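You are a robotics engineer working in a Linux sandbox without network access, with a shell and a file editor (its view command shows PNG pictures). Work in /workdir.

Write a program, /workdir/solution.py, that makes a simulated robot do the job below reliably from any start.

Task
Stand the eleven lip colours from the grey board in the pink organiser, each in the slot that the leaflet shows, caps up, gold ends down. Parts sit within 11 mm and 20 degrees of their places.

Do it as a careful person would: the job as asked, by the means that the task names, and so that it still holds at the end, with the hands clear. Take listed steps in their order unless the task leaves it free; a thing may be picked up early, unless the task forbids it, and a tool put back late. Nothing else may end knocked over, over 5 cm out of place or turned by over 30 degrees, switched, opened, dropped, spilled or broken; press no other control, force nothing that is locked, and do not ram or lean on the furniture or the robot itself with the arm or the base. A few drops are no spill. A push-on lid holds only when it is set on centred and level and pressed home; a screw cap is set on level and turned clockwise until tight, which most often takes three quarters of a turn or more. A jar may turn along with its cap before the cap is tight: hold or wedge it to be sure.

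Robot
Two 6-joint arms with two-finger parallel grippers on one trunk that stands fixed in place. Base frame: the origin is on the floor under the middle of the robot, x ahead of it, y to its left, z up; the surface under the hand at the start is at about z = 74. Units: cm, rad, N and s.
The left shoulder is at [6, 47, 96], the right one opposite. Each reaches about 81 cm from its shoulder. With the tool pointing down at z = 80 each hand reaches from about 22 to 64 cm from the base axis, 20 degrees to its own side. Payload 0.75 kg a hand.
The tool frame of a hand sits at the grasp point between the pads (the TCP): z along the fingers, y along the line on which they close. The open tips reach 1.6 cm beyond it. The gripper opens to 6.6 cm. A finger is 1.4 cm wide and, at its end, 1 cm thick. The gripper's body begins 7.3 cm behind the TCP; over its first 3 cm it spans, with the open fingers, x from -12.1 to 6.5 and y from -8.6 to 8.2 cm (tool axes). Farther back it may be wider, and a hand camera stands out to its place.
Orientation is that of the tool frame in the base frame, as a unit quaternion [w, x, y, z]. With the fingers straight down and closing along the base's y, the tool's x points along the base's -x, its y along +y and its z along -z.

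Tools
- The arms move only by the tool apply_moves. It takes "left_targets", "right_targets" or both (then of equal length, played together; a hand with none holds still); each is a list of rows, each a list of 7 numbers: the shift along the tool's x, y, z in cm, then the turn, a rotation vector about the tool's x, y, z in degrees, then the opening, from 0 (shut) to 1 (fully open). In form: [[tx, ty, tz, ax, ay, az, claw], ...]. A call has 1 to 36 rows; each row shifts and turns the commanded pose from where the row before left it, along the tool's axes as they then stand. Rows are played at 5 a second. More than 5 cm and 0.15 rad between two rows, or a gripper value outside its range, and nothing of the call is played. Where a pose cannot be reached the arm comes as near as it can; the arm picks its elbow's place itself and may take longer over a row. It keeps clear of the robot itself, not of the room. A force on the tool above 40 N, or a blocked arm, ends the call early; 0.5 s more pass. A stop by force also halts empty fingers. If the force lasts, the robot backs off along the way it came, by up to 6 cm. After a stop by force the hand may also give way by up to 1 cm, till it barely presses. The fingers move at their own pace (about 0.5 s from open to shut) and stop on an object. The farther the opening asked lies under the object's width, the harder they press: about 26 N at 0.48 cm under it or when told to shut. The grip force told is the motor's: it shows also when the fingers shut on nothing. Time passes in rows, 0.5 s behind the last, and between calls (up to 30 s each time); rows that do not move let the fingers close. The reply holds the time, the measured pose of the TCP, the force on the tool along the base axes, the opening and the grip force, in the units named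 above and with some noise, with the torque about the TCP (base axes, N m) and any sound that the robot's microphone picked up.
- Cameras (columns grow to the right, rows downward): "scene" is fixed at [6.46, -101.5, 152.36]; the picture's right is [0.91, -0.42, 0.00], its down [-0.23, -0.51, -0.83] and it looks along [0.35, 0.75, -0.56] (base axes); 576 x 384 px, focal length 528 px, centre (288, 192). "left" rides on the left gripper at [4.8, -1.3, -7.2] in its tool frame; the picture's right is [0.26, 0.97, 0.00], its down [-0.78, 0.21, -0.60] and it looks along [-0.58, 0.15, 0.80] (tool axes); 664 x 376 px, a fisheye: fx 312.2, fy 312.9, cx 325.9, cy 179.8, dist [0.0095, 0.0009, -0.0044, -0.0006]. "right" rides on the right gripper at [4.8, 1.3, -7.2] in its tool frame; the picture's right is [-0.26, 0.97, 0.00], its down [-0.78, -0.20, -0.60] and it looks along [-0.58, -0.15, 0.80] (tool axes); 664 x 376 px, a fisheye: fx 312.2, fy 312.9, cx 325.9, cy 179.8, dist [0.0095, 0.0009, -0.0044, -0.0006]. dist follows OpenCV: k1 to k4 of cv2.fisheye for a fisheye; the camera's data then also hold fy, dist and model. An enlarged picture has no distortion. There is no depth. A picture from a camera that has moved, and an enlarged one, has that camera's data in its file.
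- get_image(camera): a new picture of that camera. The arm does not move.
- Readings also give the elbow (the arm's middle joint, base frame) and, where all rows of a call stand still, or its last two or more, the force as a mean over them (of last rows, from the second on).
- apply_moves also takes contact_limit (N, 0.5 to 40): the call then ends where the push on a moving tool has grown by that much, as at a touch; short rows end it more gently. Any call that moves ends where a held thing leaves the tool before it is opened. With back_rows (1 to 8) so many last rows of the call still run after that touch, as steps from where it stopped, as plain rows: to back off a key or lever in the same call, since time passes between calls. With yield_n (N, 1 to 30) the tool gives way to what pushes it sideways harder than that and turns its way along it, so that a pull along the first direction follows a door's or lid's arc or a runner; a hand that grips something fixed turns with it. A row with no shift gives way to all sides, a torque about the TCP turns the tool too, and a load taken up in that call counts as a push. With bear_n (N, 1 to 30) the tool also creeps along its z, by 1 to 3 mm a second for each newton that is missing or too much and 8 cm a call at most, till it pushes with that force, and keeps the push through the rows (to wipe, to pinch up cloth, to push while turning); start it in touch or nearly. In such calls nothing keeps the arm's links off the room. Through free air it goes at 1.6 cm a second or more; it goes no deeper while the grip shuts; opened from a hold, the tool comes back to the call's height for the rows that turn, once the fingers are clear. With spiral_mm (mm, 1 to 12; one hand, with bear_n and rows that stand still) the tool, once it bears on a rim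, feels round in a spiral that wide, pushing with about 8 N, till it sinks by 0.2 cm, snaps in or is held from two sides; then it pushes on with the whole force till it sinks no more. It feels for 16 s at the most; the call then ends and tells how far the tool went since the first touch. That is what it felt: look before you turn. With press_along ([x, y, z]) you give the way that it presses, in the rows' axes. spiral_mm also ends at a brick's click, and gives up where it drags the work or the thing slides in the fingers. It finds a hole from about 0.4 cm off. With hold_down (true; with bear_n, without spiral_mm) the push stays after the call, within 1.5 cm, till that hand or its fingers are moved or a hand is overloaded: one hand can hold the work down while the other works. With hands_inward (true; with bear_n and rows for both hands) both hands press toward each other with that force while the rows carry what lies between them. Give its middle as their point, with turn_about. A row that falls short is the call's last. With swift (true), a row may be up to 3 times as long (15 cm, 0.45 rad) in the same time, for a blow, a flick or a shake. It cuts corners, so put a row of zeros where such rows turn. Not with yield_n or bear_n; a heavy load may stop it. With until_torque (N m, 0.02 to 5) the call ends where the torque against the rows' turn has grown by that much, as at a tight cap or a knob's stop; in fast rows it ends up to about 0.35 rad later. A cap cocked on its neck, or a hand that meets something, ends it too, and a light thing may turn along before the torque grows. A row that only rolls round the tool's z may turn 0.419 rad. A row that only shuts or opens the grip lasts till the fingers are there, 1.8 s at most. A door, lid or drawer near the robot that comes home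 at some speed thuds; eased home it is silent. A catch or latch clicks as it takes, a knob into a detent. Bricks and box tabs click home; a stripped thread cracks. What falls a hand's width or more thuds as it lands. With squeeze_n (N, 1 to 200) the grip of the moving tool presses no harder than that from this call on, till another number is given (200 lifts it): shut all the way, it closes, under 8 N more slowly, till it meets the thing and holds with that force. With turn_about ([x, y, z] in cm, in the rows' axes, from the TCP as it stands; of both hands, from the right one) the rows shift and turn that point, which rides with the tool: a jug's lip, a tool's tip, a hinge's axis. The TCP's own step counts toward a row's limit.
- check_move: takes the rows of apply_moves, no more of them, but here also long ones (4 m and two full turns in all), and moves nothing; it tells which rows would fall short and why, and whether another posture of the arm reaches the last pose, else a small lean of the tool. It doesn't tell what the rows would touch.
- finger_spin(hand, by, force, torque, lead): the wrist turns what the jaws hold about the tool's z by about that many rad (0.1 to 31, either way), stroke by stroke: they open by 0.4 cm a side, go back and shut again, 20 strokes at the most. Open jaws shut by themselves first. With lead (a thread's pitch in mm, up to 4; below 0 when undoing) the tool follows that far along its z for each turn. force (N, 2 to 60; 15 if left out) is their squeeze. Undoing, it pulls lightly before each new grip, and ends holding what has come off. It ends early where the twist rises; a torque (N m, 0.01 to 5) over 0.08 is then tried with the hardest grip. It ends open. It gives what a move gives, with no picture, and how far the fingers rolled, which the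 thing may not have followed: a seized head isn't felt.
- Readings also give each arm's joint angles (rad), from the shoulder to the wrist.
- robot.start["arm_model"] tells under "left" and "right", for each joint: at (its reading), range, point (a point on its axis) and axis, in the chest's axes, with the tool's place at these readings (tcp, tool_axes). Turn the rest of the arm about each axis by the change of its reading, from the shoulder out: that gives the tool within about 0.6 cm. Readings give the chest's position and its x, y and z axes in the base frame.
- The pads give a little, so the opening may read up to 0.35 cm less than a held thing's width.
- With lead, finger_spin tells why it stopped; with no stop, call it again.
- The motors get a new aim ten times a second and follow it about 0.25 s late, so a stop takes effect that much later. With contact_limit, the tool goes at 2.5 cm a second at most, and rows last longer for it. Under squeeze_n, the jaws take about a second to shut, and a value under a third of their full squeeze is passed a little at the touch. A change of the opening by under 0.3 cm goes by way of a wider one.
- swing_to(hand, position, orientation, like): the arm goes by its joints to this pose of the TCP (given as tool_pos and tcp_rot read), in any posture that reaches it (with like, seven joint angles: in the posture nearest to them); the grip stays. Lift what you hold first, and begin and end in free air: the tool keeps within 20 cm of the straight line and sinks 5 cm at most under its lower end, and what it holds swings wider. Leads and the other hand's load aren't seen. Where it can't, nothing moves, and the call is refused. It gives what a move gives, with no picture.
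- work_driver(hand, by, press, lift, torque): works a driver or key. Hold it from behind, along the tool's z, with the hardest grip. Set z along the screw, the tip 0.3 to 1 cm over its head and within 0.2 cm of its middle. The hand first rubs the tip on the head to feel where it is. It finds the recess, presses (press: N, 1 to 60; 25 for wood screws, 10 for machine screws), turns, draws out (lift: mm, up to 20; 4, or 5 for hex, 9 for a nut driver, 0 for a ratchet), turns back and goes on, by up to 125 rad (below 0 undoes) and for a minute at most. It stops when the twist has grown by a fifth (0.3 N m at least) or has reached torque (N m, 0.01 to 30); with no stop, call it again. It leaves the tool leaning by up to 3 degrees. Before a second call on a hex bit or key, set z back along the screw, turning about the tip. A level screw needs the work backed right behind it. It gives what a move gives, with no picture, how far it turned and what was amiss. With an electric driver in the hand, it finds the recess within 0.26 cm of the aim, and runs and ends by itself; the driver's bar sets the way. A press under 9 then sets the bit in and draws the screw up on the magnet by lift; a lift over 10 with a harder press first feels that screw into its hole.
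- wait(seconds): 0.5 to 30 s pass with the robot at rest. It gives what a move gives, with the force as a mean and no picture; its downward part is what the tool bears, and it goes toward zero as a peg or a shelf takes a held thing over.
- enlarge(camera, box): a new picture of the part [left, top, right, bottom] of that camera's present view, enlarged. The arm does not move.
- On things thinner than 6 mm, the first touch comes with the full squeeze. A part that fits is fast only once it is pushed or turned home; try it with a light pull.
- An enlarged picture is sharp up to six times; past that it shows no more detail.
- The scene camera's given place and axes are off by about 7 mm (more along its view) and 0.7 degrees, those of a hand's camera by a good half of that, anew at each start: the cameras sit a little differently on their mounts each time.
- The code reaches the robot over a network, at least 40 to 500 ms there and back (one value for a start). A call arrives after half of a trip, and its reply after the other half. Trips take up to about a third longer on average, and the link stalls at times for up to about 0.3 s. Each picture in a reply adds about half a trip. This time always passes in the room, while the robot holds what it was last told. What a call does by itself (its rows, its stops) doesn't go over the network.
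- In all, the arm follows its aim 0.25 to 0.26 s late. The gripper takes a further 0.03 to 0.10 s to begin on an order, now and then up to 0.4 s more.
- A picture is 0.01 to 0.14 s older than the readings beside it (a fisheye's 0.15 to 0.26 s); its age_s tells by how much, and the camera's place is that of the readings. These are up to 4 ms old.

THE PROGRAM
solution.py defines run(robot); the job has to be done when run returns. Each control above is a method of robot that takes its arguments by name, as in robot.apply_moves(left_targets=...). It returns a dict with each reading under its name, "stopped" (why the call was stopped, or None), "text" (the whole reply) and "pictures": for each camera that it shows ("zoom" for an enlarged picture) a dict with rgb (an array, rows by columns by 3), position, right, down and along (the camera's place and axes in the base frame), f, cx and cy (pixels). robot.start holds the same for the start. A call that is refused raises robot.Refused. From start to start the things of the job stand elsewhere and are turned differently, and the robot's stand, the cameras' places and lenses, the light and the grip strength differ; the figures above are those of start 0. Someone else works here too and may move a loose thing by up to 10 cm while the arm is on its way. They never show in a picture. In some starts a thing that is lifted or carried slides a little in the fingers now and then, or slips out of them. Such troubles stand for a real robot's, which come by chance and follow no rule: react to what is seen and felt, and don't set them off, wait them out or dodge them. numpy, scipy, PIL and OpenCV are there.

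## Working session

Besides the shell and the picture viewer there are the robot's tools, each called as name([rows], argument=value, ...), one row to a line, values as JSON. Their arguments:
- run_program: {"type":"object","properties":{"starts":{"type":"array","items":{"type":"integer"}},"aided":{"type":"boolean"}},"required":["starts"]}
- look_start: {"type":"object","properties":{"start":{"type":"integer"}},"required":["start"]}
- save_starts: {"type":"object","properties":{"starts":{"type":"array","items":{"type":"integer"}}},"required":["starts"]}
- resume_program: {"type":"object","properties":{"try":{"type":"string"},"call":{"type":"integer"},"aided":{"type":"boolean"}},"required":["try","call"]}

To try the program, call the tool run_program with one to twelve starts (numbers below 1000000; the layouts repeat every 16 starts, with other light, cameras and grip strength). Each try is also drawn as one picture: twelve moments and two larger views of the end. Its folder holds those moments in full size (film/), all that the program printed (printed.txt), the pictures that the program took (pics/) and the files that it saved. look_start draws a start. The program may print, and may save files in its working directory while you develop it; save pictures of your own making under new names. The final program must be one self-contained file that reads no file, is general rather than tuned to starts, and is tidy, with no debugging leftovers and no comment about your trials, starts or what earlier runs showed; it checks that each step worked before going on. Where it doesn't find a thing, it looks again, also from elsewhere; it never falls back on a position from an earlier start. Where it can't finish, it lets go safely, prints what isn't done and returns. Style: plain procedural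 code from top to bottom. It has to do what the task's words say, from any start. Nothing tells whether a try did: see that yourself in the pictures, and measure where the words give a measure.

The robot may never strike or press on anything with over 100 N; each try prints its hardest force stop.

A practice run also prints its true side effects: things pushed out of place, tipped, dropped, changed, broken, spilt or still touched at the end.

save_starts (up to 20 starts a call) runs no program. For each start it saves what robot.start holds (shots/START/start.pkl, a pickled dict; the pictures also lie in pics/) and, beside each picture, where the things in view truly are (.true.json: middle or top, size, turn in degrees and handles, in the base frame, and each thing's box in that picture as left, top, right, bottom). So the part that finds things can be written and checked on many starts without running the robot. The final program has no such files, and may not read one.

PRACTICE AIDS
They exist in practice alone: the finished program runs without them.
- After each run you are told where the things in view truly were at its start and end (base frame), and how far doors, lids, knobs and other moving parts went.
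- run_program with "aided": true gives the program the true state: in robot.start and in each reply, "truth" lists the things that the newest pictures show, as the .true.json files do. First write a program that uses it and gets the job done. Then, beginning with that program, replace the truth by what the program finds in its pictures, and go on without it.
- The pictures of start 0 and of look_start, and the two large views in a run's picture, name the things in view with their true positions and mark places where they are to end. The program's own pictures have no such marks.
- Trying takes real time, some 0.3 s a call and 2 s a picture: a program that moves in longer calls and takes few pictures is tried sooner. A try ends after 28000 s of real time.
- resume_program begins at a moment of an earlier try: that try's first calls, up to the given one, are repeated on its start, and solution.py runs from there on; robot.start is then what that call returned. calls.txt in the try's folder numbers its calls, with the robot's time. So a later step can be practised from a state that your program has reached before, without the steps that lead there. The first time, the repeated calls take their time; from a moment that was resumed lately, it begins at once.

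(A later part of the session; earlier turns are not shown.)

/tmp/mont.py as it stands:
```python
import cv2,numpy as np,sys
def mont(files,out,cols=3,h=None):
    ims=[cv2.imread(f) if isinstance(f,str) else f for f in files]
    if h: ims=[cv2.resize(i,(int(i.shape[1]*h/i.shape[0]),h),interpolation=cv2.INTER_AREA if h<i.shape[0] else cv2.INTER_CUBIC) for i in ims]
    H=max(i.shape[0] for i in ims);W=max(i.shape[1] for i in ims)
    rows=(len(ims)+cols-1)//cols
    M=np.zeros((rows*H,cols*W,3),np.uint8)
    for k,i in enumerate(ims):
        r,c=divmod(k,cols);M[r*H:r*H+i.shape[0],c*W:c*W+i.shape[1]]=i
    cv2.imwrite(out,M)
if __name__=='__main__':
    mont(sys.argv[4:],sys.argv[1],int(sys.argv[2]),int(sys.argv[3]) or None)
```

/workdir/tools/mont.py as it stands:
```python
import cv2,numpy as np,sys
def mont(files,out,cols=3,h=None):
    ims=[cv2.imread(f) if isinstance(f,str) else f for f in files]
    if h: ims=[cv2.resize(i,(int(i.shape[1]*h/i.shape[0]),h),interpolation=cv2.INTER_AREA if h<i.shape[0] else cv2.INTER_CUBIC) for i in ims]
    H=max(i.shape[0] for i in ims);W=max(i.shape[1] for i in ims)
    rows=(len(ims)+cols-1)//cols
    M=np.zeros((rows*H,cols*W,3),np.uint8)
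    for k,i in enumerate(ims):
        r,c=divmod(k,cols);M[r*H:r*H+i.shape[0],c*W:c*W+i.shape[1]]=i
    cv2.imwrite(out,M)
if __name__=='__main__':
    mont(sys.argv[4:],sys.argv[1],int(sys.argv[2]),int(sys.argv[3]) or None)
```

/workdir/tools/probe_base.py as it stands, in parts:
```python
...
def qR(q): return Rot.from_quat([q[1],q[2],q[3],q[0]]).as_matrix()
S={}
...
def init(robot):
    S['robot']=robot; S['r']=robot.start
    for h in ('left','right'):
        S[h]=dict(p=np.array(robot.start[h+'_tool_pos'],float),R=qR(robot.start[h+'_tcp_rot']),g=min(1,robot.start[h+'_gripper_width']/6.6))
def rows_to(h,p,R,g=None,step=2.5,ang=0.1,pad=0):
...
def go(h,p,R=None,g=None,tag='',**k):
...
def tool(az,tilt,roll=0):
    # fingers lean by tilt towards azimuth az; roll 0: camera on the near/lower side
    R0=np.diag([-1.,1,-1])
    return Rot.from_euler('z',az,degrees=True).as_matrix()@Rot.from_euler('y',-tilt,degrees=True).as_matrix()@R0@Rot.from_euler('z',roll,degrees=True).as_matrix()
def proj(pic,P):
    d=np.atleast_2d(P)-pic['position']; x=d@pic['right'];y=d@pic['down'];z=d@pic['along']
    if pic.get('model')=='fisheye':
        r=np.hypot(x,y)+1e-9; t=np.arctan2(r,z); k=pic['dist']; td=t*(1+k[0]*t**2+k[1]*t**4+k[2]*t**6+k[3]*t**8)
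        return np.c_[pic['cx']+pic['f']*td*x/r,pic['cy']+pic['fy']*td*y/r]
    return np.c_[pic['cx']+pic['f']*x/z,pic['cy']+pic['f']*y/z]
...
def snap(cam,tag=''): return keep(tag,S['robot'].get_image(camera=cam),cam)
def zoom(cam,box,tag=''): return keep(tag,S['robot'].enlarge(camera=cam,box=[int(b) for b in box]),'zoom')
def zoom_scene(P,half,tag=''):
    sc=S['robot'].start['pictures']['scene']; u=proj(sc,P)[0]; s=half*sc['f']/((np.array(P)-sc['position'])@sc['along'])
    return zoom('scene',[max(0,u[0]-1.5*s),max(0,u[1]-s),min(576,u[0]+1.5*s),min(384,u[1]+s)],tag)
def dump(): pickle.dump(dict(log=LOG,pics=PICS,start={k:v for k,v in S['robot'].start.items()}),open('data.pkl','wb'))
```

run_program(starts=[8])

```text
start 8: the program ran to its end; ended at 51 s after 46 calls; force stops 0; side effects: none; picture: runs/004_start8/film.png
truly, at the start (base frame, cm): pink stepped organiser middle [55.3, -12.6, 77.7], turned -4.0 degrees; red lip gloss middle [36.7, -30.2, 75.7], turned -99.0 degrees; yellow lip gloss middle [51.6, 11.0, 75.7], turned -86.0 degrees; purple lip gloss middle [37.5, 0.0, 75.7], turned 79.0 degrees; green lip gloss middle [50.2, -25.0, 75.7], turned 92.0 degrees; blue lip tint middle [49.1, -36.5, 75.7], turned -103.0 degrees; orange lip tint middle [37.6, 11.8, 75.7], turned -103.0 degrees; pink lip tint middle [51.4, -0.8, 75.7], turned -95.0 degrees; teal lip tint middle [35.8, -24.1, 75.7], turned -82.0 degrees; black lipstick middle [37.9, 5.8, 75.8], turned -88.0 degrees; white lipstick middle [34.9, -36.4, 75.8], turned 75.0 degrees; brown lipstick middle [51.1, 5.0, 75.8], turned 98.0 degrees; lilac t-shirt middle [54.8, 34.8, 78.8]; white washing basket middle [52.5, 34.0, 78.5], turned 180.0 degrees; grey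 felt board middle [43.5, -12.5, 74.4], turned -93.0 degrees
truly, at the end (base frame, cm): pink stepped organiser middle [55.3, -12.6, 77.7], turned -4.0 degrees; red lip gloss middle [36.7, -30.2, 75.7], turned -99.0 degrees; yellow lip gloss middle [51.6, 11.0, 75.7], turned -86.0 degrees; purple lip gloss middle [37.5, 0.0, 75.7], turned 79.0 degrees; green lip gloss middle [50.2, -25.0, 75.7], turned 92.0 degrees; blue lip tint middle [49.1, -36.5, 75.7], turned -103.0 degrees; orange lip tint middle [37.6, 11.8, 75.7], turned -103.0 degrees; pink lip tint middle [51.4, -0.8, 75.7], turned -95.0 degrees; teal lip tint middle [35.8, -24.1, 75.7], turned -82.0 degrees; black lipstick middle [37.9, 5.8, 75.8], turned -88.0 degrees; white lipstick middle [34.9, -36.4, 75.8], turned 75.0 degrees; brown lipstick middle [51.1, 5.0, 75.8], turned 98.0 degrees; grey felt board middle [43.5, -12.5, 74.4], turned -93.0 degrees; organiser leaflet middle [74.5, -22.2, 87.3], turned -89.0 degrees; white washing basket middle [52.5, 34.0, 78.5], turned 180.0 degrees; lilac t-shirt middle [54.8, 34.8, 78.8]
22.   86.6] err [-0.27  0.14 -0.9 ] [-0.5  1.1  0.2] q [0.541, 0.59, 0.0, 1.393, 0.005, 1.18, 0.534] F [-1.0, 0.8, -0.8] w 6.6 
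step2-1 right t 29.0 cmd [ 48.   -22.    86.45] err [-0.26  0.14 -0.73] [-0.3  1.1  0.2] q [0.539, 0.588, 0.0, 1.393, 0.005, 1.18, 0.534] F [-0.7, 0.9, -0.9] w 6.6 
step2-1 right t 29.8 cmd [ 48.  -22.   86.3] err [-0.26  0.14 -0.57] [-0.3  1.1  0.2] q [0.539, 0.588, 0.0, 1.393, 0.005, 1.18, 0.534] F [0.4, 0.1, -0.6] w 6.6 
step2-1 right t 30.7 cmd [ 48.   -22.    86.15] err [-0.15  0.19 -0.45] [-0.2  0.8  0.2] q [0.539, 0.588, 0.0, 1.393, 0.005, 1.175, 0.534] F [2.0, 0.9, 0.9] w 6.6 
step2-1 right t 31.5 cmd [ 48. -22.  86.] err [-0.1   0.22 -0.33] [-0.1  0.6  0.2] q [0.539, 0.588, 0.0, 1.395, 0.005, 1.169, 0.534] F [3.2, 1.9, 1.2] w 6.6 
time: 34.4
left_tool_pos: [24.98, 30.07, 103.94]
left_tcp_rot: [-0.002, 0.0, 1.0, -0.001]
left_wrist_force: [1.1, -1.2, 0.4]
left_mean force: [0.69, -0.92, 0.01]
left_torque: [-0.03, -0.02, -0.03]
left_gripper_width: 6.57
left_gripper_force: 0.1
left_joint angles: [0.726, -0.342, 0.0, 1.991, 0.003, 1.494, 0.726]
left_elbow: [2.42, 50.03, 126.48]
right_tool_pos: [47.87, -21.81, 85.66]
right_tcp_rot: [-0.006, -0.002, 1.0, -0.001]
right_wrist_force: [1.4, 0.4, 0.1]
right_mean force: [2.22, 1.44, 0.33]
right_torque: [-0.05, 0.06, -0.03]
right_gripper_width: 6.6
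right_gripper_force: 0.0
right_joint angles: [0.539, 0.588, 0.0, 1.396, 0.005, 1.169, 0.534]
right_elbow: [24.4, -35.88, 117.99]
chest position: [-0.0, 0.01, 95.98]
chest axes: [[1.0, 0.0, 0.0], [0.0, 1.0, 0.0], [0.0, 0.0, 1.0]]
roll right t 36.4 cmd [ 48. -22.  86.] err [-0.13  0.16 -0.34] [0.1 0.8 0.8] q [0.538, 0.588, 0.0, 1.396, 0.01, 1.169, 1.129] F [1.2, 1.5, 0.2] w 6.6 
roll right t 38.2 cmd [ 48. -22.  86.] err [-0.14  0.11 -0.43] [-0.   0.7  0.4] q [0.538, 0.588, 0.0, 1.4, 0.009, 1.164, 1.138] F [2.8, 1.3, 0.6] w 1.8 
roll right t 42.3 cmd [ 48. -22.  86.] err [-0.15  0.13 -0.4 ] [ 0.1  0.7 -0.3] q [0.538, 0.586, 0.0, 1.4, 0.009, 1.166, -0.422] F [-1.1, -0.8, -1.4] w 6.62 
roll right t 44.4 cmd [ 48. -22.  86.] err [-0.15  0.15 -0.39] [ 0.2  0.6 -0.3] q [0.538, 0.586, 0.0, 1.4, 0.01, 1.166, -0.424] F [0.0, 0.1, 0.0] w 1.75 
roll right t 48.4 cmd [ 48. -22.  86.] err [-0.12  0.12 -0.39] [ 0.1  0.8 -0.3] q [0.538, 0.586, 0.0, 1.398, 0.009, 1.166, -1.993] F [-1.3, -0.9, -0.3] w 6.58 
roll right t 50.5 cmd [ 48. -22.  86.] err [-0.11  0.14 -0.38] [0.2 0.7 0.1] q [0.538, 0.586, 0.0, 1.398, 0.01, 1.166, -2.002] F [-0.5, 0.3, -0.4] w 1.76
```

```bash
cd /workdir; head -32 runs/004_start8/printed.txt | sed -e 's/right t [0-9.]* cmd \[[^]]*\]//' | cut -c1-150; ls runs/004_start8 runs/004_start8/pics; python3 tools/mont.py /tmp/a.png 2 0 runs/004_start8/pics/00[1-6]_zoom.png
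```

```text
 left t 2.2 cmd [ 25.  30. 104.] err [ 0.19 -0.16 -0.09] [-0.1  0.   0. ] q [0.728, -0.332, 0.0, 1.984, 0.003, 1.489, 0.726] F [2.7, -2.9, 1.1] w 6.57
a  err [-0.34  0.19  0.19] [0.  0.3 0.2] q [0.543, 0.571, 0.0, 1.405, 0.003, 1.171, 0.536] F [-4.0, -2.2, 0.7] w 6.6 
step01  err [-0.38  0.19  0.16] [0.  0.3 0.2] q [0.541, 0.574, 0.0, 1.401, 0.003, 1.171, 0.536] F [-4.3, -2.8, 1.4] w 6.6 
step01  err [-0.37  0.19  0.19] [0.1 0.2 0.2] q [0.539, 0.576, 0.0, 1.396, 0.003, 1.171, 0.534] F [-3.7, -1.7, 0.4] w 6.6 
step01  err [-0.2   0.23  0.25] [ 0.2 -0.1  0.2] q [0.538, 0.583, 0.0, 1.384, 0.003, 1.173, 0.531] F [-3.9, -3.3, 0.5] w 6.6 
step01  err [-0.17  0.26  0.22] [ 0.2 -0.1  0.2] q [0.536, 0.588, 0.0, 1.375, 0.005, 1.175, 0.529] F [-3.7, -3.0, 0.2] w 6.6 
step01  err [-0.26  0.26  0.19] [ 0.2 -0.1  0.2] q [0.534, 0.59, 0.0, 1.374, 0.005, 1.176, 0.529] F [-4.3, -2.6, -0.6] w 6.6 
step0-1  err [-0.1   0.26  0.2 ] [ 0.2 -0.1  0.2] q [0.534, 0.59, 0.0, 1.372, 0.005, 1.176, 0.529] F [-1.9, -0.6, 0.5] w 6.6 
step0-1  err [0.05 0.25 0.19] [ 0.2 -0.1  0.2] q [0.534, 0.59, 0.0, 1.372, 0.005, 1.176, 0.529] F [-1.3, -0.7, 0.4] w 6.6 
step0-1  err [0.11 0.19 0.09] [0.2 0.1 0.2] q [0.534, 0.59, 0.0, 1.375, 0.005, 1.176, 0.529] F [2.1, 1.0, 0.3] w 6.6 
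step0-1  err [ 0.06  0.1  -0.13] [0.  0.5 0.2] q [0.534, 0.59, 0.0, 1.384, 0.005, 1.175, 0.529] F [3.2, 1.4, 1.7] w 6.6 
step0-1  err [ 0.08  0.08 -0.3 ] [-0.1  0.6  0.2] q [0.536, 0.59, 0.0, 1.389, 0.005, 1.171, 0.529] F [2.9, 1.6, -0.1] w 6.6 
step11  err [ 0.    0.05 -0.29] [-0.1  0.6  0.3] q [0.539, 0.59, 0.0, 1.391, 0.005, 1.171, 0.531] F [1.9, 0.1, 0.1] w 6.6 
step11  err [-0.09  0.03 -0.29] [-0.1  0.6  0.3] q [0.541, 0.59, 0.0, 1.391, 0.005, 1.171, 0.534] F [0.6, 0.7, 0.0] w 6.6 
step11  err [-0.14 -0.04 -0.28] [-0.1  0.6  0.3] q [0.545, 0.59, 0.0, 1.391, 0.005, 1.171, 0.536] F [-2.0, -2.7, -0.5] w 6.6 
step11  err [-0.09 -0.02 -0.17] [0.1 0.3 0.2] q [0.546, 0.59, 0.0, 1.386, 0.005, 1.171, 0.539] F [-3.5, -2.4, -0.1] w 6.6 
step11  err [-0.08 -0.05 -0.13] [0.1 0.3 0.2] q [0.548, 0.59, 0.0, 1.384, 0.005, 1.171, 0.541] F [-3.6, -2.2, -0.6] w 6.6 
step1-1  err [-0.07  0.12 -0.12] [0.1 0.2 0.2] q [0.548, 0.59, 0.0, 1.382, 0.005, 1.171, 0.541] F [-1.6, -1.1, -0.5] w 6.6 
step1-1  err [-0.07  0.27 -0.12] [0.1 0.2 0.2] q [0.548, 0.59, 0.0, 1.382, 0.005, 1.171, 0.541] F [0.8, 0.9, 0.2] w 6.6 
step1-1  err [-0.04  0.32 -0.13] [0.1 0.3 0.2] q [0.546, 0.59, 0.0, 1.384, 0.005, 1.171, 0.541] F [1.5, 1.6, 0.3] w 6.6 
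step1-1  err [-0.02  0.38 -0.2 ] [0.1 0.3 0.2] q [0.545, 0.59, 0.0, 1.386, 0.005, 1.171, 0.538] F [2.4, 2.1, 0.6] w 6.6 
step1-1  err [-0.11  0.28 -0.39] [-0.1  0.7  0.2] q [0.541, 0.59, 0.0, 1.393, 0.005, 1.169, 0.534] F [2.1, 1.4, 0.9] w 6.6 
step21  err [-0.12  0.26 -0.56] [-0.1  0.7  0.2] q [0.541, 0.59, 0.0, 1.393, 0.005, 1.169, 0.534] F [1.6, 1.3, 0.0] w 6.6 
step21  err [-0.12  0.25 -0.7 ] [-0.1  0.7  0.2] q [0.541, 0.59, 0.0, 1.395, 0.005, 1.169, 0.534] F [0.3, -0.1, -0.7] w 6.6 
step21  err [-0.14  0.23 -0.84] [-0.2  0.8  0.2] q [0.541, 0.59, 0.0, 1.393, 0.005, 1.171, 0.534] F [0.1, 0.8, -0.9] w 6.6 
step21  err [-0.22  0.18 -0.98] [-0.2  0.9  0.2] q [0.541, 0.59, 0.0, 1.393, 0.005, 1.175, 0.534] F [1.6, 0.5, -1.0] w 6.6 
step21  err [-0.29  0.13 -1.07] [-0.5  1.1  0.2] q [0.541, 0.59, 0.0, 1.393, 0.005, 1.18, 0.534] F [-0.7, 0.3, -1.8] w 6.6 
step2-1  err [-0.27  0.14 -0.9 ] [-0.5  1.1  0.2] q [0.541, 0.59, 0.0, 1.393, 0.005, 1.18, 0.534] F [-1.0, 0.8, -0.8] w 6.6 
step2-1  err [-0.26  0.14 -0.73] [-0.3  1.1  0.2] q [0.539, 0.588, 0.0, 1.393, 0.005, 1.18, 0.534] F [-0.7, 0.9, -0.9] w 6.6 
step2-1  err [-0.26  0.14 -0.57] [-0.3  1.1  0.2] q [0.539, 0.588, 0.0, 1.393, 0.005, 1.18, 0.534] F [0.4, 0.1, -0.6] w 6.6 
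step2-1  err [-0.15  0.19 -0.45] [-0.2  0.8  0.2] q [0.539, 0.588, 0.0, 1.393, 0.005, 1.175, 0.534] F [2.0, 0.9, 0.9] w 6.6 
step2-1  err [-0.1   0.22 -0.33] [-0.1  0.6  0.2] q [0.539, 0.588, 0.0, 1.395, 0.005, 1.169, 0.534] F [3.2, 1.9, 1.2] w 6.6 
runs/004_start8:
calls.txt
data.pkl
film
film.png
pics
printed.txt
solution.py

runs/004_start8/pics:
000_left.json
000_left.png
000_right.json
000_right.png
000_scene.json
000_scene.png
041_zoom.json
041_zoom.png
043_zoom.json
043_zoom.png
046_zoom.json
046_zoom.png
048_zoom.json
048_zoom.png
051_zoom.json
051_zoom.png
053_zoom.json
053_zoom.png
054_right.json
054_right.png[ WARN:0@0.017] global loadsave.cpp:275 findDecoder imread_('runs/004_start8/pics/00[1-6]_zoom.png'): can't open/read file: check file path/integrity
Traceback (most recent call last):
  File "/workdir/tools/mont.py", line 12, in <module>
    mont(sys.argv[4:],sys.argv[1],int(sys.argv[2]),int(sys.argv[3]) or None)
    ~~~~^^^^^^^^^^^^^^^^^^^^^^^^^^^^^^^^^^^^^^^^^^^^^^^^^^^^^^^^^^^^^^^^^^^^
  File "/workdir/tools/mont.py", line 5, in mont
    H=max(i.shape[0] for i in ims);W=max(i.shape[1] for i in ims)
  File "/workdir/tools/mont.py", line 5, in <genexpr>
    H=max(i.shape[0] for i in ims);W=max(i.shape[1] for i in ims)
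          ^^^^^^^
AttributeError: 'NoneType' object has no attribute 'shape'
```

View /tmp/a.png

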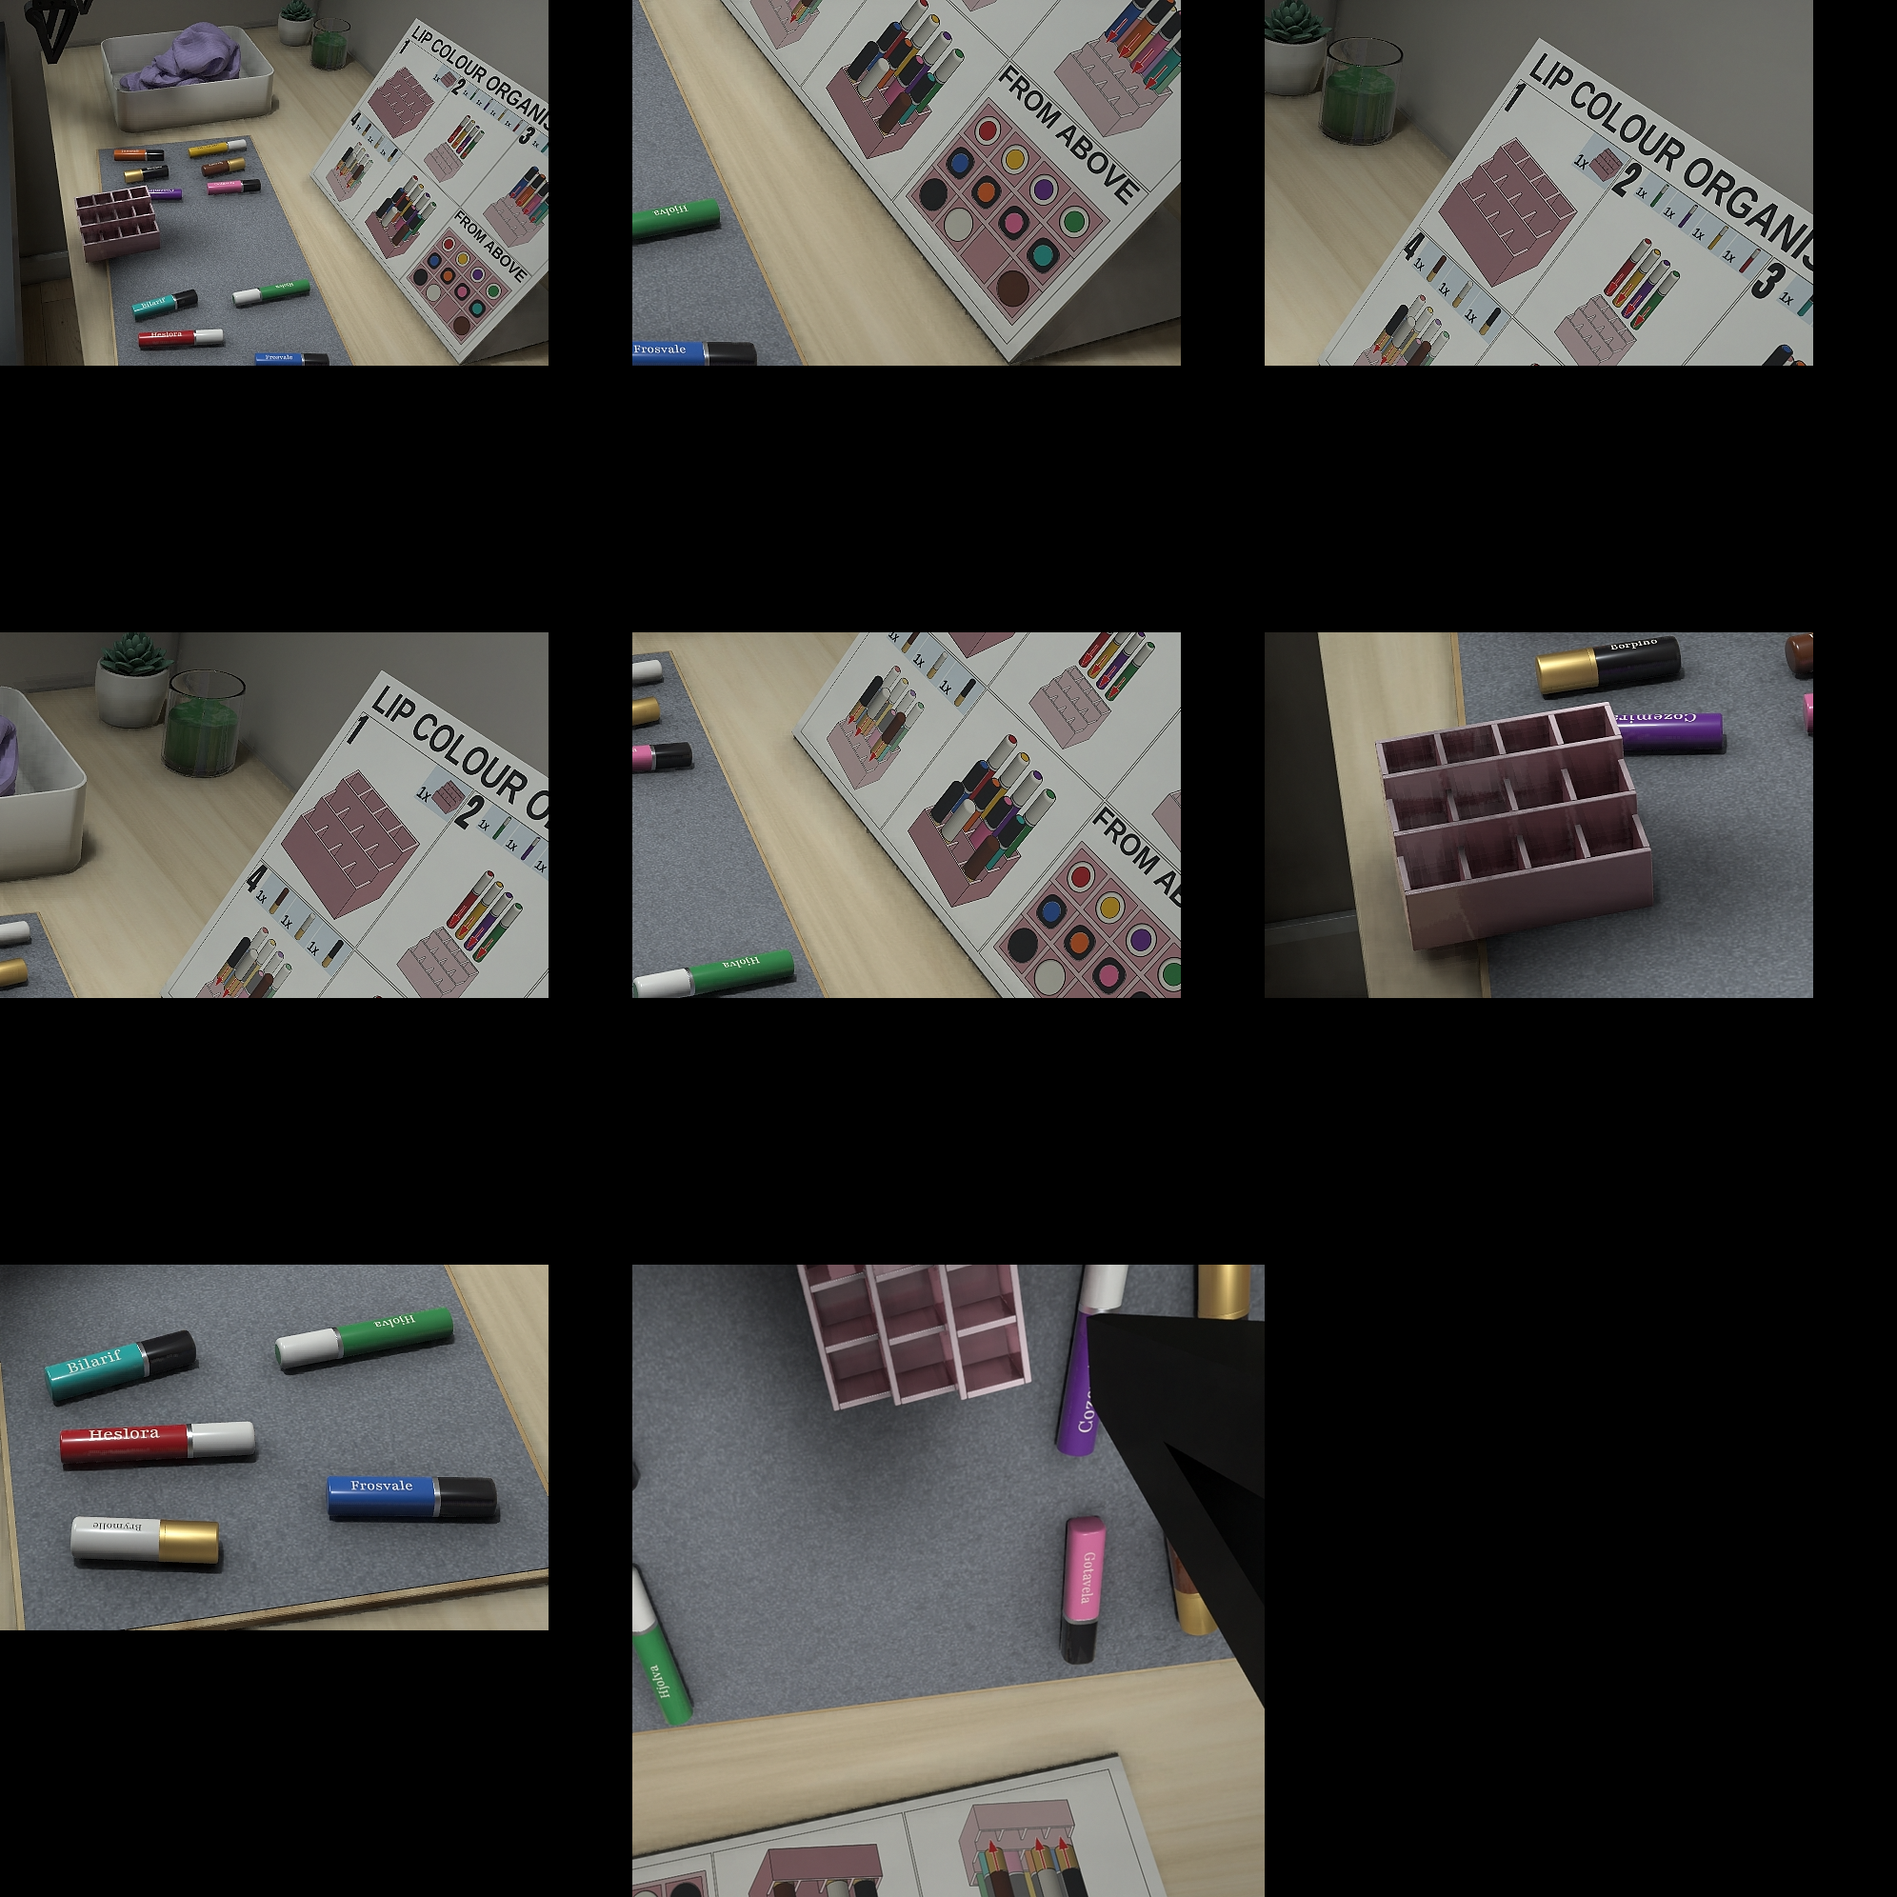

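```bash
cd /workdir; python3 tools/mont.py /tmp/b.png 2 0 runs/004_start8/pics/0[45]*_zoom.png runs/004_start8/pics/054_right.png
```

```text
(no output)
```

View /tmp/b.png

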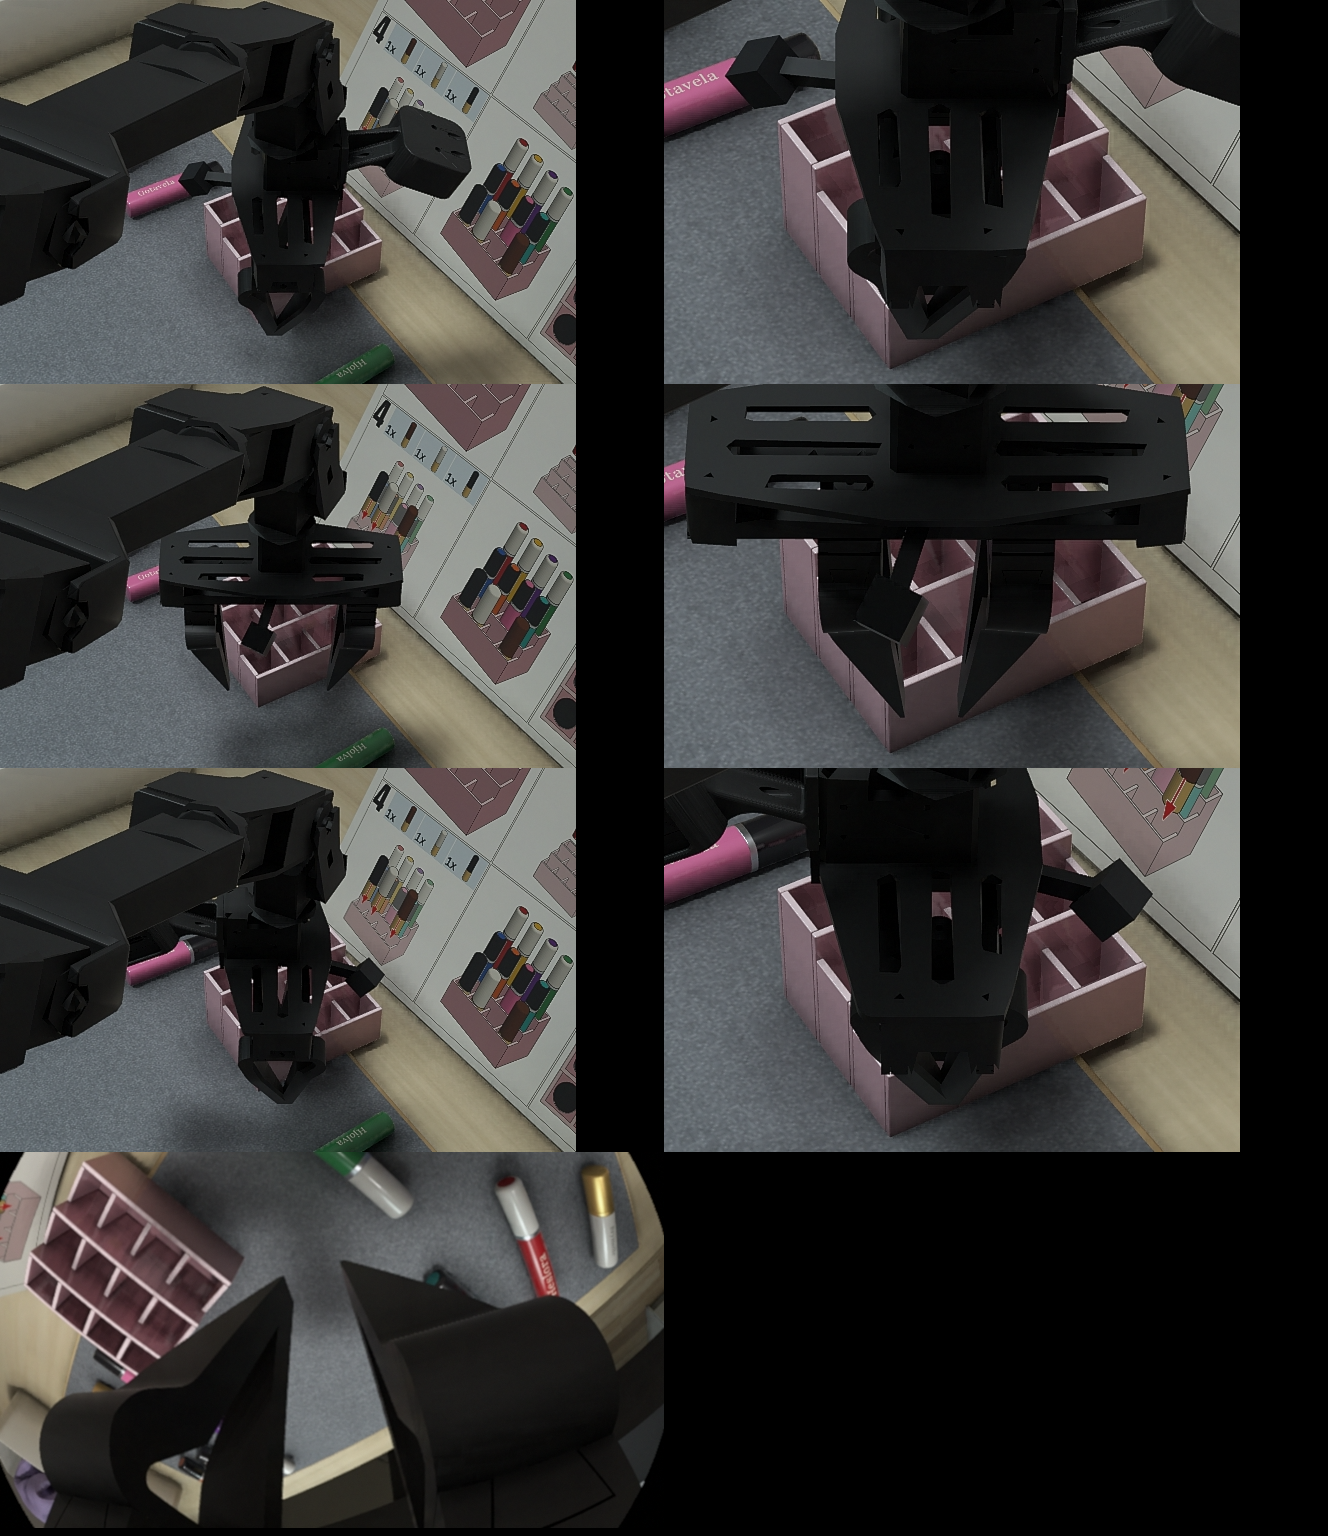

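```bash
cd /workdir; cat >> tools/probe_base.py <<'EOF'
def Rx(a): c,s=np.cos(a),np.sin(a); return np.array([[1,0,0],[0,c,-s],[0,s,c]])
def Ry(a): c,s=np.cos(a),np.sin(a); return np.array([[c,0,s],[0,1,0],[-s,0,c]])
def Rz(a): c,s=np.cos(a),np.sin(a); return np.array([[c,-s,0],[s,c,0],[0,0,1]])
SG={'right':1,'left':-1}
WT=np.array([[0,0,1.],[0,1,0],[-1,0,0]])
LO=np.array([-3.054,-1.815,0.035,-3.054,-1.833,-3.054]);HI=np.array([3.054,1.222,3.107,3.054,2.199,3.054])
def fk(h,q):
    s=SG[h];R1=Rz(s*q[0]);e=np.array([6,-47*s,96.])+R1@Ry(q[1])@[5.955,0,30]
    Rf=R1@Ry(q[1]+q[2]-np.pi/2);w=e+30*Rf[:,0];R=Rf@Rx(s*q[3])@Ry(q[4])@Rx(s*q[5])@WT
    return w+20*R[:,2],R
def ik(h,p,R):
    s=SG[h];w=p-20*R[:,2]-[6,-47*s,96.];r=np.hypot(w[0],w[1]);d=np.linalg.norm(w);a=np.hypot(5.955,30);b=30
    if d>a+b-0.05: return None
    az=np.arctan2(w[1],w[0]);el=np.arctan2(w[2],r)
    q2=np.pi/2-el-np.arccos((a*a+d*d-b*b)/(2*a*d))-np.arctan2(5.955,30)
    pf=np.arccos((b*b+d*d-a*a)/(2*b*d))-el
    M=(Rz(az)@Ry(pf)).T@R@WT.T
    q6=np.arccos(np.clip(M[0,0],-1,1));q5=np.arctan2(M[1,0],-M[2,0]);q7=np.arctan2(M[0,1],M[0,2])
    q=np.array([s*az,q2,pf-q2+np.pi/2,s*q5,q6,s*q7])
    return q if np.all(q>LO+.03) and np.all(q<HI-.03) else None
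def goj(h,p,R,g=None,tag=''):
    q0=ik(h,S[h]['p'],S[h]['R']);q1=ik(h,np.array(p,float),R)
    if q1 is None: print(tag,'unreachable'); return None
    n=int(max(2,np.abs(q1-q0).max()/0.08,np.linalg.norm(np.array(p)-S[h]['p'])/2.))
    rows=[]
    for t in np.linspace(0,1,n+1)[1:]:
        pp,RR=fk(h,q0+(q1-q0)*t); rows+=rows_to(h,pp,RR,g,step=4,ang=.14)
    for i in range(0,len(rows),36): S['robot'].apply_moves(**{h+'_targets':rows[i:i+36]})
    return go(h,p,R,g,tag=tag)
CAMP={'right':np.array([4.8,1.3,-7.2]),'left':np.array([4.8,-1.3,-7.2])}
CAMA={'right':np.array([-.58,-.15,.8]),'left':np.array([-.58,.15,.8])}
def zoom_hand(h,pic,P,half,tag=''):
    u=proj(pic,P)[0]; s=half*312/np.linalg.norm(np.array(P)-pic['position'])
    return zoom(h,[max(0,u[0]-s),max(0,u[1]-s),min(664,u[0]+s),min(376,u[1]+s)],tag)
EOF
python3 - <<'EOF'
import sys;sys.path.insert(0,'tools')
from probe_base import *
D=pickle.load(open('runs/004_start8/data.pkl','rb'))
for L in D['log'][::6]:
    r=L['r'];h=L['h'];q=np.delete(r[h+'_joint angles'],2);p,R=fk(h,q)
    print(np.round(p-r[h+'_tool_pos'],2),np.round(np.degrees(Rot.from_matrix(R.T@qR(r[h+'_tcp_rot'])).as_rotvec()),2),np.round(ik(h,np.array(r[h+'_tool_pos']),qR(r[h+'_tcp_rot']))-q,4))
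EOF
cat tools/probe_base.py > solution.py; cat >> solution.py <<'EOF'
def run(robot):
    init(robot)
    O=np.array([t for t in robot.start['truth'] if 'organiser' in t['name']][0]['centre'])+[0,0,1]
    goj('left',[20,35,106],tool(-20,0))
    h='right'
    sc=robot.start['pictures']['scene']
    P=np.array([47.,-22,100]); ray=P-sc['position']; ray/=np.linalg.norm(ray)
    z=np.cross(ray,[0,0,1]); z/=np.linalg.norm(z)
    up=np.cross(z,ray)
    for k,x in enumerate((-up,ray)):
        R=np.c_[x,np.cross(z,x),z]
        if goj(h,P+8*z,R,g=1,tag='side') is None: continue
        zoom_scene(P-2*z,15,'open%d'%k)
        go(h,P+8*z,g=0.27,pad=3)
        zoom_scene(P+5*z,5,'part%d'%k)
    rng=np.random.default_rng(0)
    for h in('right','left'):
        s=SG[h]
        goj(h,[36,-20*s,104],tool(30*s,0),g=1)
        n=0;cands=[]
        while len(cands)<22:
            R=tool(s*rng.uniform(-20,130),rng.uniform(-10,60),rng.uniform(-180,180))
            a=R@(CAMA[h]+[.2,0,.1]);a/=np.linalg.norm(a)
            if a[2]>-0.6: continue
            p=O-a*rng.uniform(19,26)-R@CAMP[h]
            q=ik(h,p,R)
            if q is None or p[2]<88 or q[4]<.25 or abs(q[3])>2.2 or (p+R@[-12,0,-8])[2]<88 or (p+R@[-12,0,-8])[0]>66: continue
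            cands.append((q[5],p,R))
        cands.sort(key=lambda c:c[0])
        for _,p,R in cands:
            go(h,S[h]['p']+[-1,-s*1,4])
            goj(h,p+[-1,-s*1,4],R)
            go(h,p,R,tag='view',pad=1)
            pic=snap(h,'view'); zoom_hand(h,pic,O,9,'viewz')
        go(h,S[h]['p']+[-1,-s*1,4])
        goj(h,[20,-35*s,106],tool(20*s,0))
    dump()
EOF
```

```text
[ 0.   -0.03 -0.04] [-0.04 -0.09 -0.1 ] [ 0.0005 -0.0013 -0.0002 -0.0015  0.0008  0.0023]
[-0.03 -0.05 -0.07] [ 0.05 -0.17 -0.05] [ 0.0014 -0.0007 -0.0012 -0.0024 -0.0002  0.0014]
[-0.04  0.   -0.06] [ 0.04 -0.07  0.  ] [ 0.     -0.0001 -0.0019 -0.0013  0.0012  0.0006]
[0.04 0.01 0.02] [0.07 0.02 0.06] [ 0.0007 -0.0004  0.0014 -0.0009 -0.      0.0021]
[-0.01  0.02 -0.01] [0.09 0.06 0.06] [-0.0001  0.0008 -0.0019 -0.0009  0.0027  0.0013]
[ 0.   -0.05 -0.  ] [ 0.03 -0.04 -0.05] [ 0.0013  0.0006 -0.0012 -0.0009  0.0003  0.0007]
[-0.01  0.06  0.05] [-0.1  -0.1   0.09] [-0.0015  0.0014 -0.0008  0.0009  0.0018 -0.0003]
```

run_program(starts=[9], aided=true)

```text
start 9: the program ran to its end; ended at 338 s after 283 calls; force stops 0; side effects: none; picture: runs/005_start9/film.png
truly, at the start (base frame, cm): pink stepped organiser middle [39.6, -12.3, 77.7], turned -24.0 degrees; red lip gloss middle [36.6, -32.3, 75.7], turned -99.0 degrees; yellow lip gloss middle [51.7, 8.8, 75.7], turned -86.0 degrees; purple lip gloss middle [37.5, -2.2, 75.7], turned 79.0 degrees; green lip gloss middle [50.1, -27.2, 75.7], turned 92.0 degrees; blue lip tint middle [48.9, -38.8, 75.7], turned -103.0 degrees; orange lip tint middle [37.7, 9.7, 75.7], turned -103.0 degrees; pink lip tint middle [51.5, -3.0, 75.7], turned -95.0 degrees; teal lip tint middle [35.7, -26.3, 75.7], turned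 -82.0 degrees; black lipstick middle [38.0, 3.6, 75.8], turned -88.0 degrees; white lipstick middle [34.7, -38.6, 75.8], turned 75.0 degrees; brown lipstick middle [51.2, 2.8, 75.8], turned 98.0 degrees; grey felt board middle [43.5, -14.7, 74.4], turned -93.0 degrees; white washing basket middle [52.5, 34.0, 78.5], turned 180.0 degrees; lilac t-shirt middle [54.8, 34.8, 78.8]
truly, at the end (base frame, cm): pink stepped organiser middle [39.6, -12.3, 77.7], turned -24.0 degrees; red lip gloss middle [36.6, -32.3, 75.7], turned -99.0 degrees; yellow lip gloss middle [51.7, 8.8, 75.7], turned -86.0 degrees; purple lip gloss middle [37.5, -2.2, 75.7], turned 79.0 degrees; green lip gloss middle [50.1, -27.2, 75.7], turned 92.0 degrees; blue lip tint middle [48.9, -38.8, 75.7], turned -103.0 degrees; orange lip tint middle [37.7, 9.7, 75.7], turned -103.0 degrees; pink lip tint middle [51.5, -3.0, 75.7], turned -95.0 degrees; teal lip tint middle [35.7, -26.3, 75.7], turned -82.0 degrees; black lipstick middle [38.0, 3.6, 75.8], turned -88.0 degrees; white lipstick middle [34.7, -38.6, 75.8], turned 75.0 degrees; brown lipstick middle [51.2, 2.8, 75.8], turned 98.0 degrees; white washing basket middle [52.5, 34.0, 78.5], turned 180.0 degrees; lilac t-shirt middle [54.8, 34.8, 78.8]; grey felt board middle [43.5, -14.7, 74.4], turned -93.0 degrees
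-4.2, -0.9] w 6.6 
 left t 303.4 cmd [34.24 -9.04 96.  ] err [0.04 0.23 0.41] [-0.2 -0.2  0. ] q [1.1, 0.632, 0.0, 1.045, 0.012, 0.927, 1.895] F [-3.1, 7.0, -1.0] w 6.6 
view left t 304.8 cmd [ 35.24 -10.04  92.  ] err [-0.15  0.34  0.24] [0.3 0.1 0.1] q [1.093, 0.714, 0.0, 1.037, 0.017, 0.864, 1.887] F [-4.0, 6.0, -0.5] w 6.6 
 left t 306.6 cmd [34.24 -9.04 96.  ] err [ 0.2  -0.02 -1.86] [1.1 0.5 0.1] q [1.098, 0.674, 0.0, 1.037, 0.014, 0.92, 1.894] F [3.8, -7.0, 0.2] w 6.6 
 left t 309.7 cmd [37.4  -6.38 94.64] err [-0.13  0.04 -1.83] [ 1.5  0.6 -0.3] q [0.965, 0.583, 0.0, 1.311, 0.407, 0.641, 1.993] F [3.8, -5.2, -1.2] w 6.6 
view left t 311.0 cmd [38.4  -7.38 90.64] err [-0.37  0.26  0.22] [ 0.2 -0.1 -0.2] q [0.962, 0.634, 0.0, 1.3, 0.45, 0.581, 1.943] F [-3.8, 3.9, 0.8] w 6.6 
 left t 312.9 cmd [37.4  -6.38 94.64] err [ 0.13 -0.08 -1.54] [ 0.9  0.6 -0.2] q [0.96, 0.585, 0.0, 1.302, 0.415, 0.641, 1.988] F [4.1, -5.8, -0.3] w 6.6 
 left t 315.2 cmd [35.68 -7.37 94.41] err [ 0.06  0.15 -1.7 ] [1.5 0.8 0.1] q [1.037, 0.578, 0.0, 1.306, 0.171, 0.623, 2.021] F [4.2, -5.5, -0.1] w 6.6 
view left t 316.5 cmd [36.68 -8.37 90.41] err [-0.24  0.31  0.27] [0.2 0.2 0.1] q [1.033, 0.63, 0.0, 1.297, 0.195, 0.559, 1.991] F [-3.4, 5.3, 0.7] w 6.6 
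 left t 318.3 cmd [35.68 -7.37 94.41] err [ 0.16 -0.09 -1.6 ] [0.9 0.7 0.2] q [1.038, 0.581, 0.0, 1.3, 0.169, 0.613, 2.025] F [3.1, -5.1, 0.0] w 6.6 
 left t 321.0 cmd [33.31 -7.76 94.28] err [ 0.15  0.11 -1.6 ] [1.8 0.6 0.2] q [1.147, 0.538, 0.0, 1.401, -0.257, 0.524, 2.391] F [1.9, -6.7, -1.0] w 6.6 
view left t 322.4 cmd [34.31 -8.76 90.28] err [-0.2   0.13  0.51] [ 0.2 -0.3 -0.2] q [1.143, 0.59, 0.0, 1.395, -0.288, 0.449, 2.419] F [-1.5, 3.1, 1.8] w 6.6 
 left t 324.3 cmd [33.31 -7.76 94.28] err [ 0.23 -0.07 -1.42] [1.1 0.2 0.1] q [1.148, 0.536, 0.0, 1.405, -0.271, 0.508, 2.403] F [2.8, -5.2, -1.5] w 6.6 
 left t 327.2 cmd [35.03 -9.85 97.78] err [-0.01  0.19  0.37] [-0.1 -0.6 -0.3] q [1.155, 0.693, 0.0, 0.883, -0.213, 1.051, 2.745] F [-4.0, 6.4, -1.7] w 6.6 
view left t 328.5 cmd [ 36.03 -10.85  93.78] err [-0.12  0.1   0.21] [ 0.1 -0.3 -0.2] q [1.148, 0.777, 0.0, 0.866, -0.215, 0.99, 2.752] F [-3.9, 7.7, -0.9] w 6.6 
 left t 330.3 cmd [35.03 -9.85 97.78] err [ 0.26  0.04 -2.39] [2.  0.6 0.3] q [1.154, 0.747, 0.0, 0.864, -0.215, 1.059, 2.752] F [0.6, -1.5, -1.6] w 6.6 
 left t 337.8 cmd [ 20.  35. 106.] err [ 0.34 -0.05 -0.04] [-0.7 -0.5 -0. ] q [0.693, -0.581, 0.0, 2.098, 0.005, 1.613, 0.344] F [2.3, -2.6, 2.1] w 6.6
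```

```bash
cd /workdir; grep -c unreach runs/005_start9/printed.txt; ls runs/005_start9/pics/*zoom.png | head -5; python3 tools/mont.py /tmp/b.png 2 0 $(ls runs/005_start9/pics/*zoom.png | head -4);  python3 tools/mont.py /tmp/c.png 4 400 $(ls runs/005_start9/pics/*zoom.png | tail -44 | awk 'NR%4==0')
```

```text
1
runs/005_start9/pics/006_zoom.png
runs/005_start9/pics/008_zoom.png
runs/005_start9/pics/019_zoom.png
runs/005_start9/pics/026_zoom.png
runs/005_start9/pics/034_zoom.png
```

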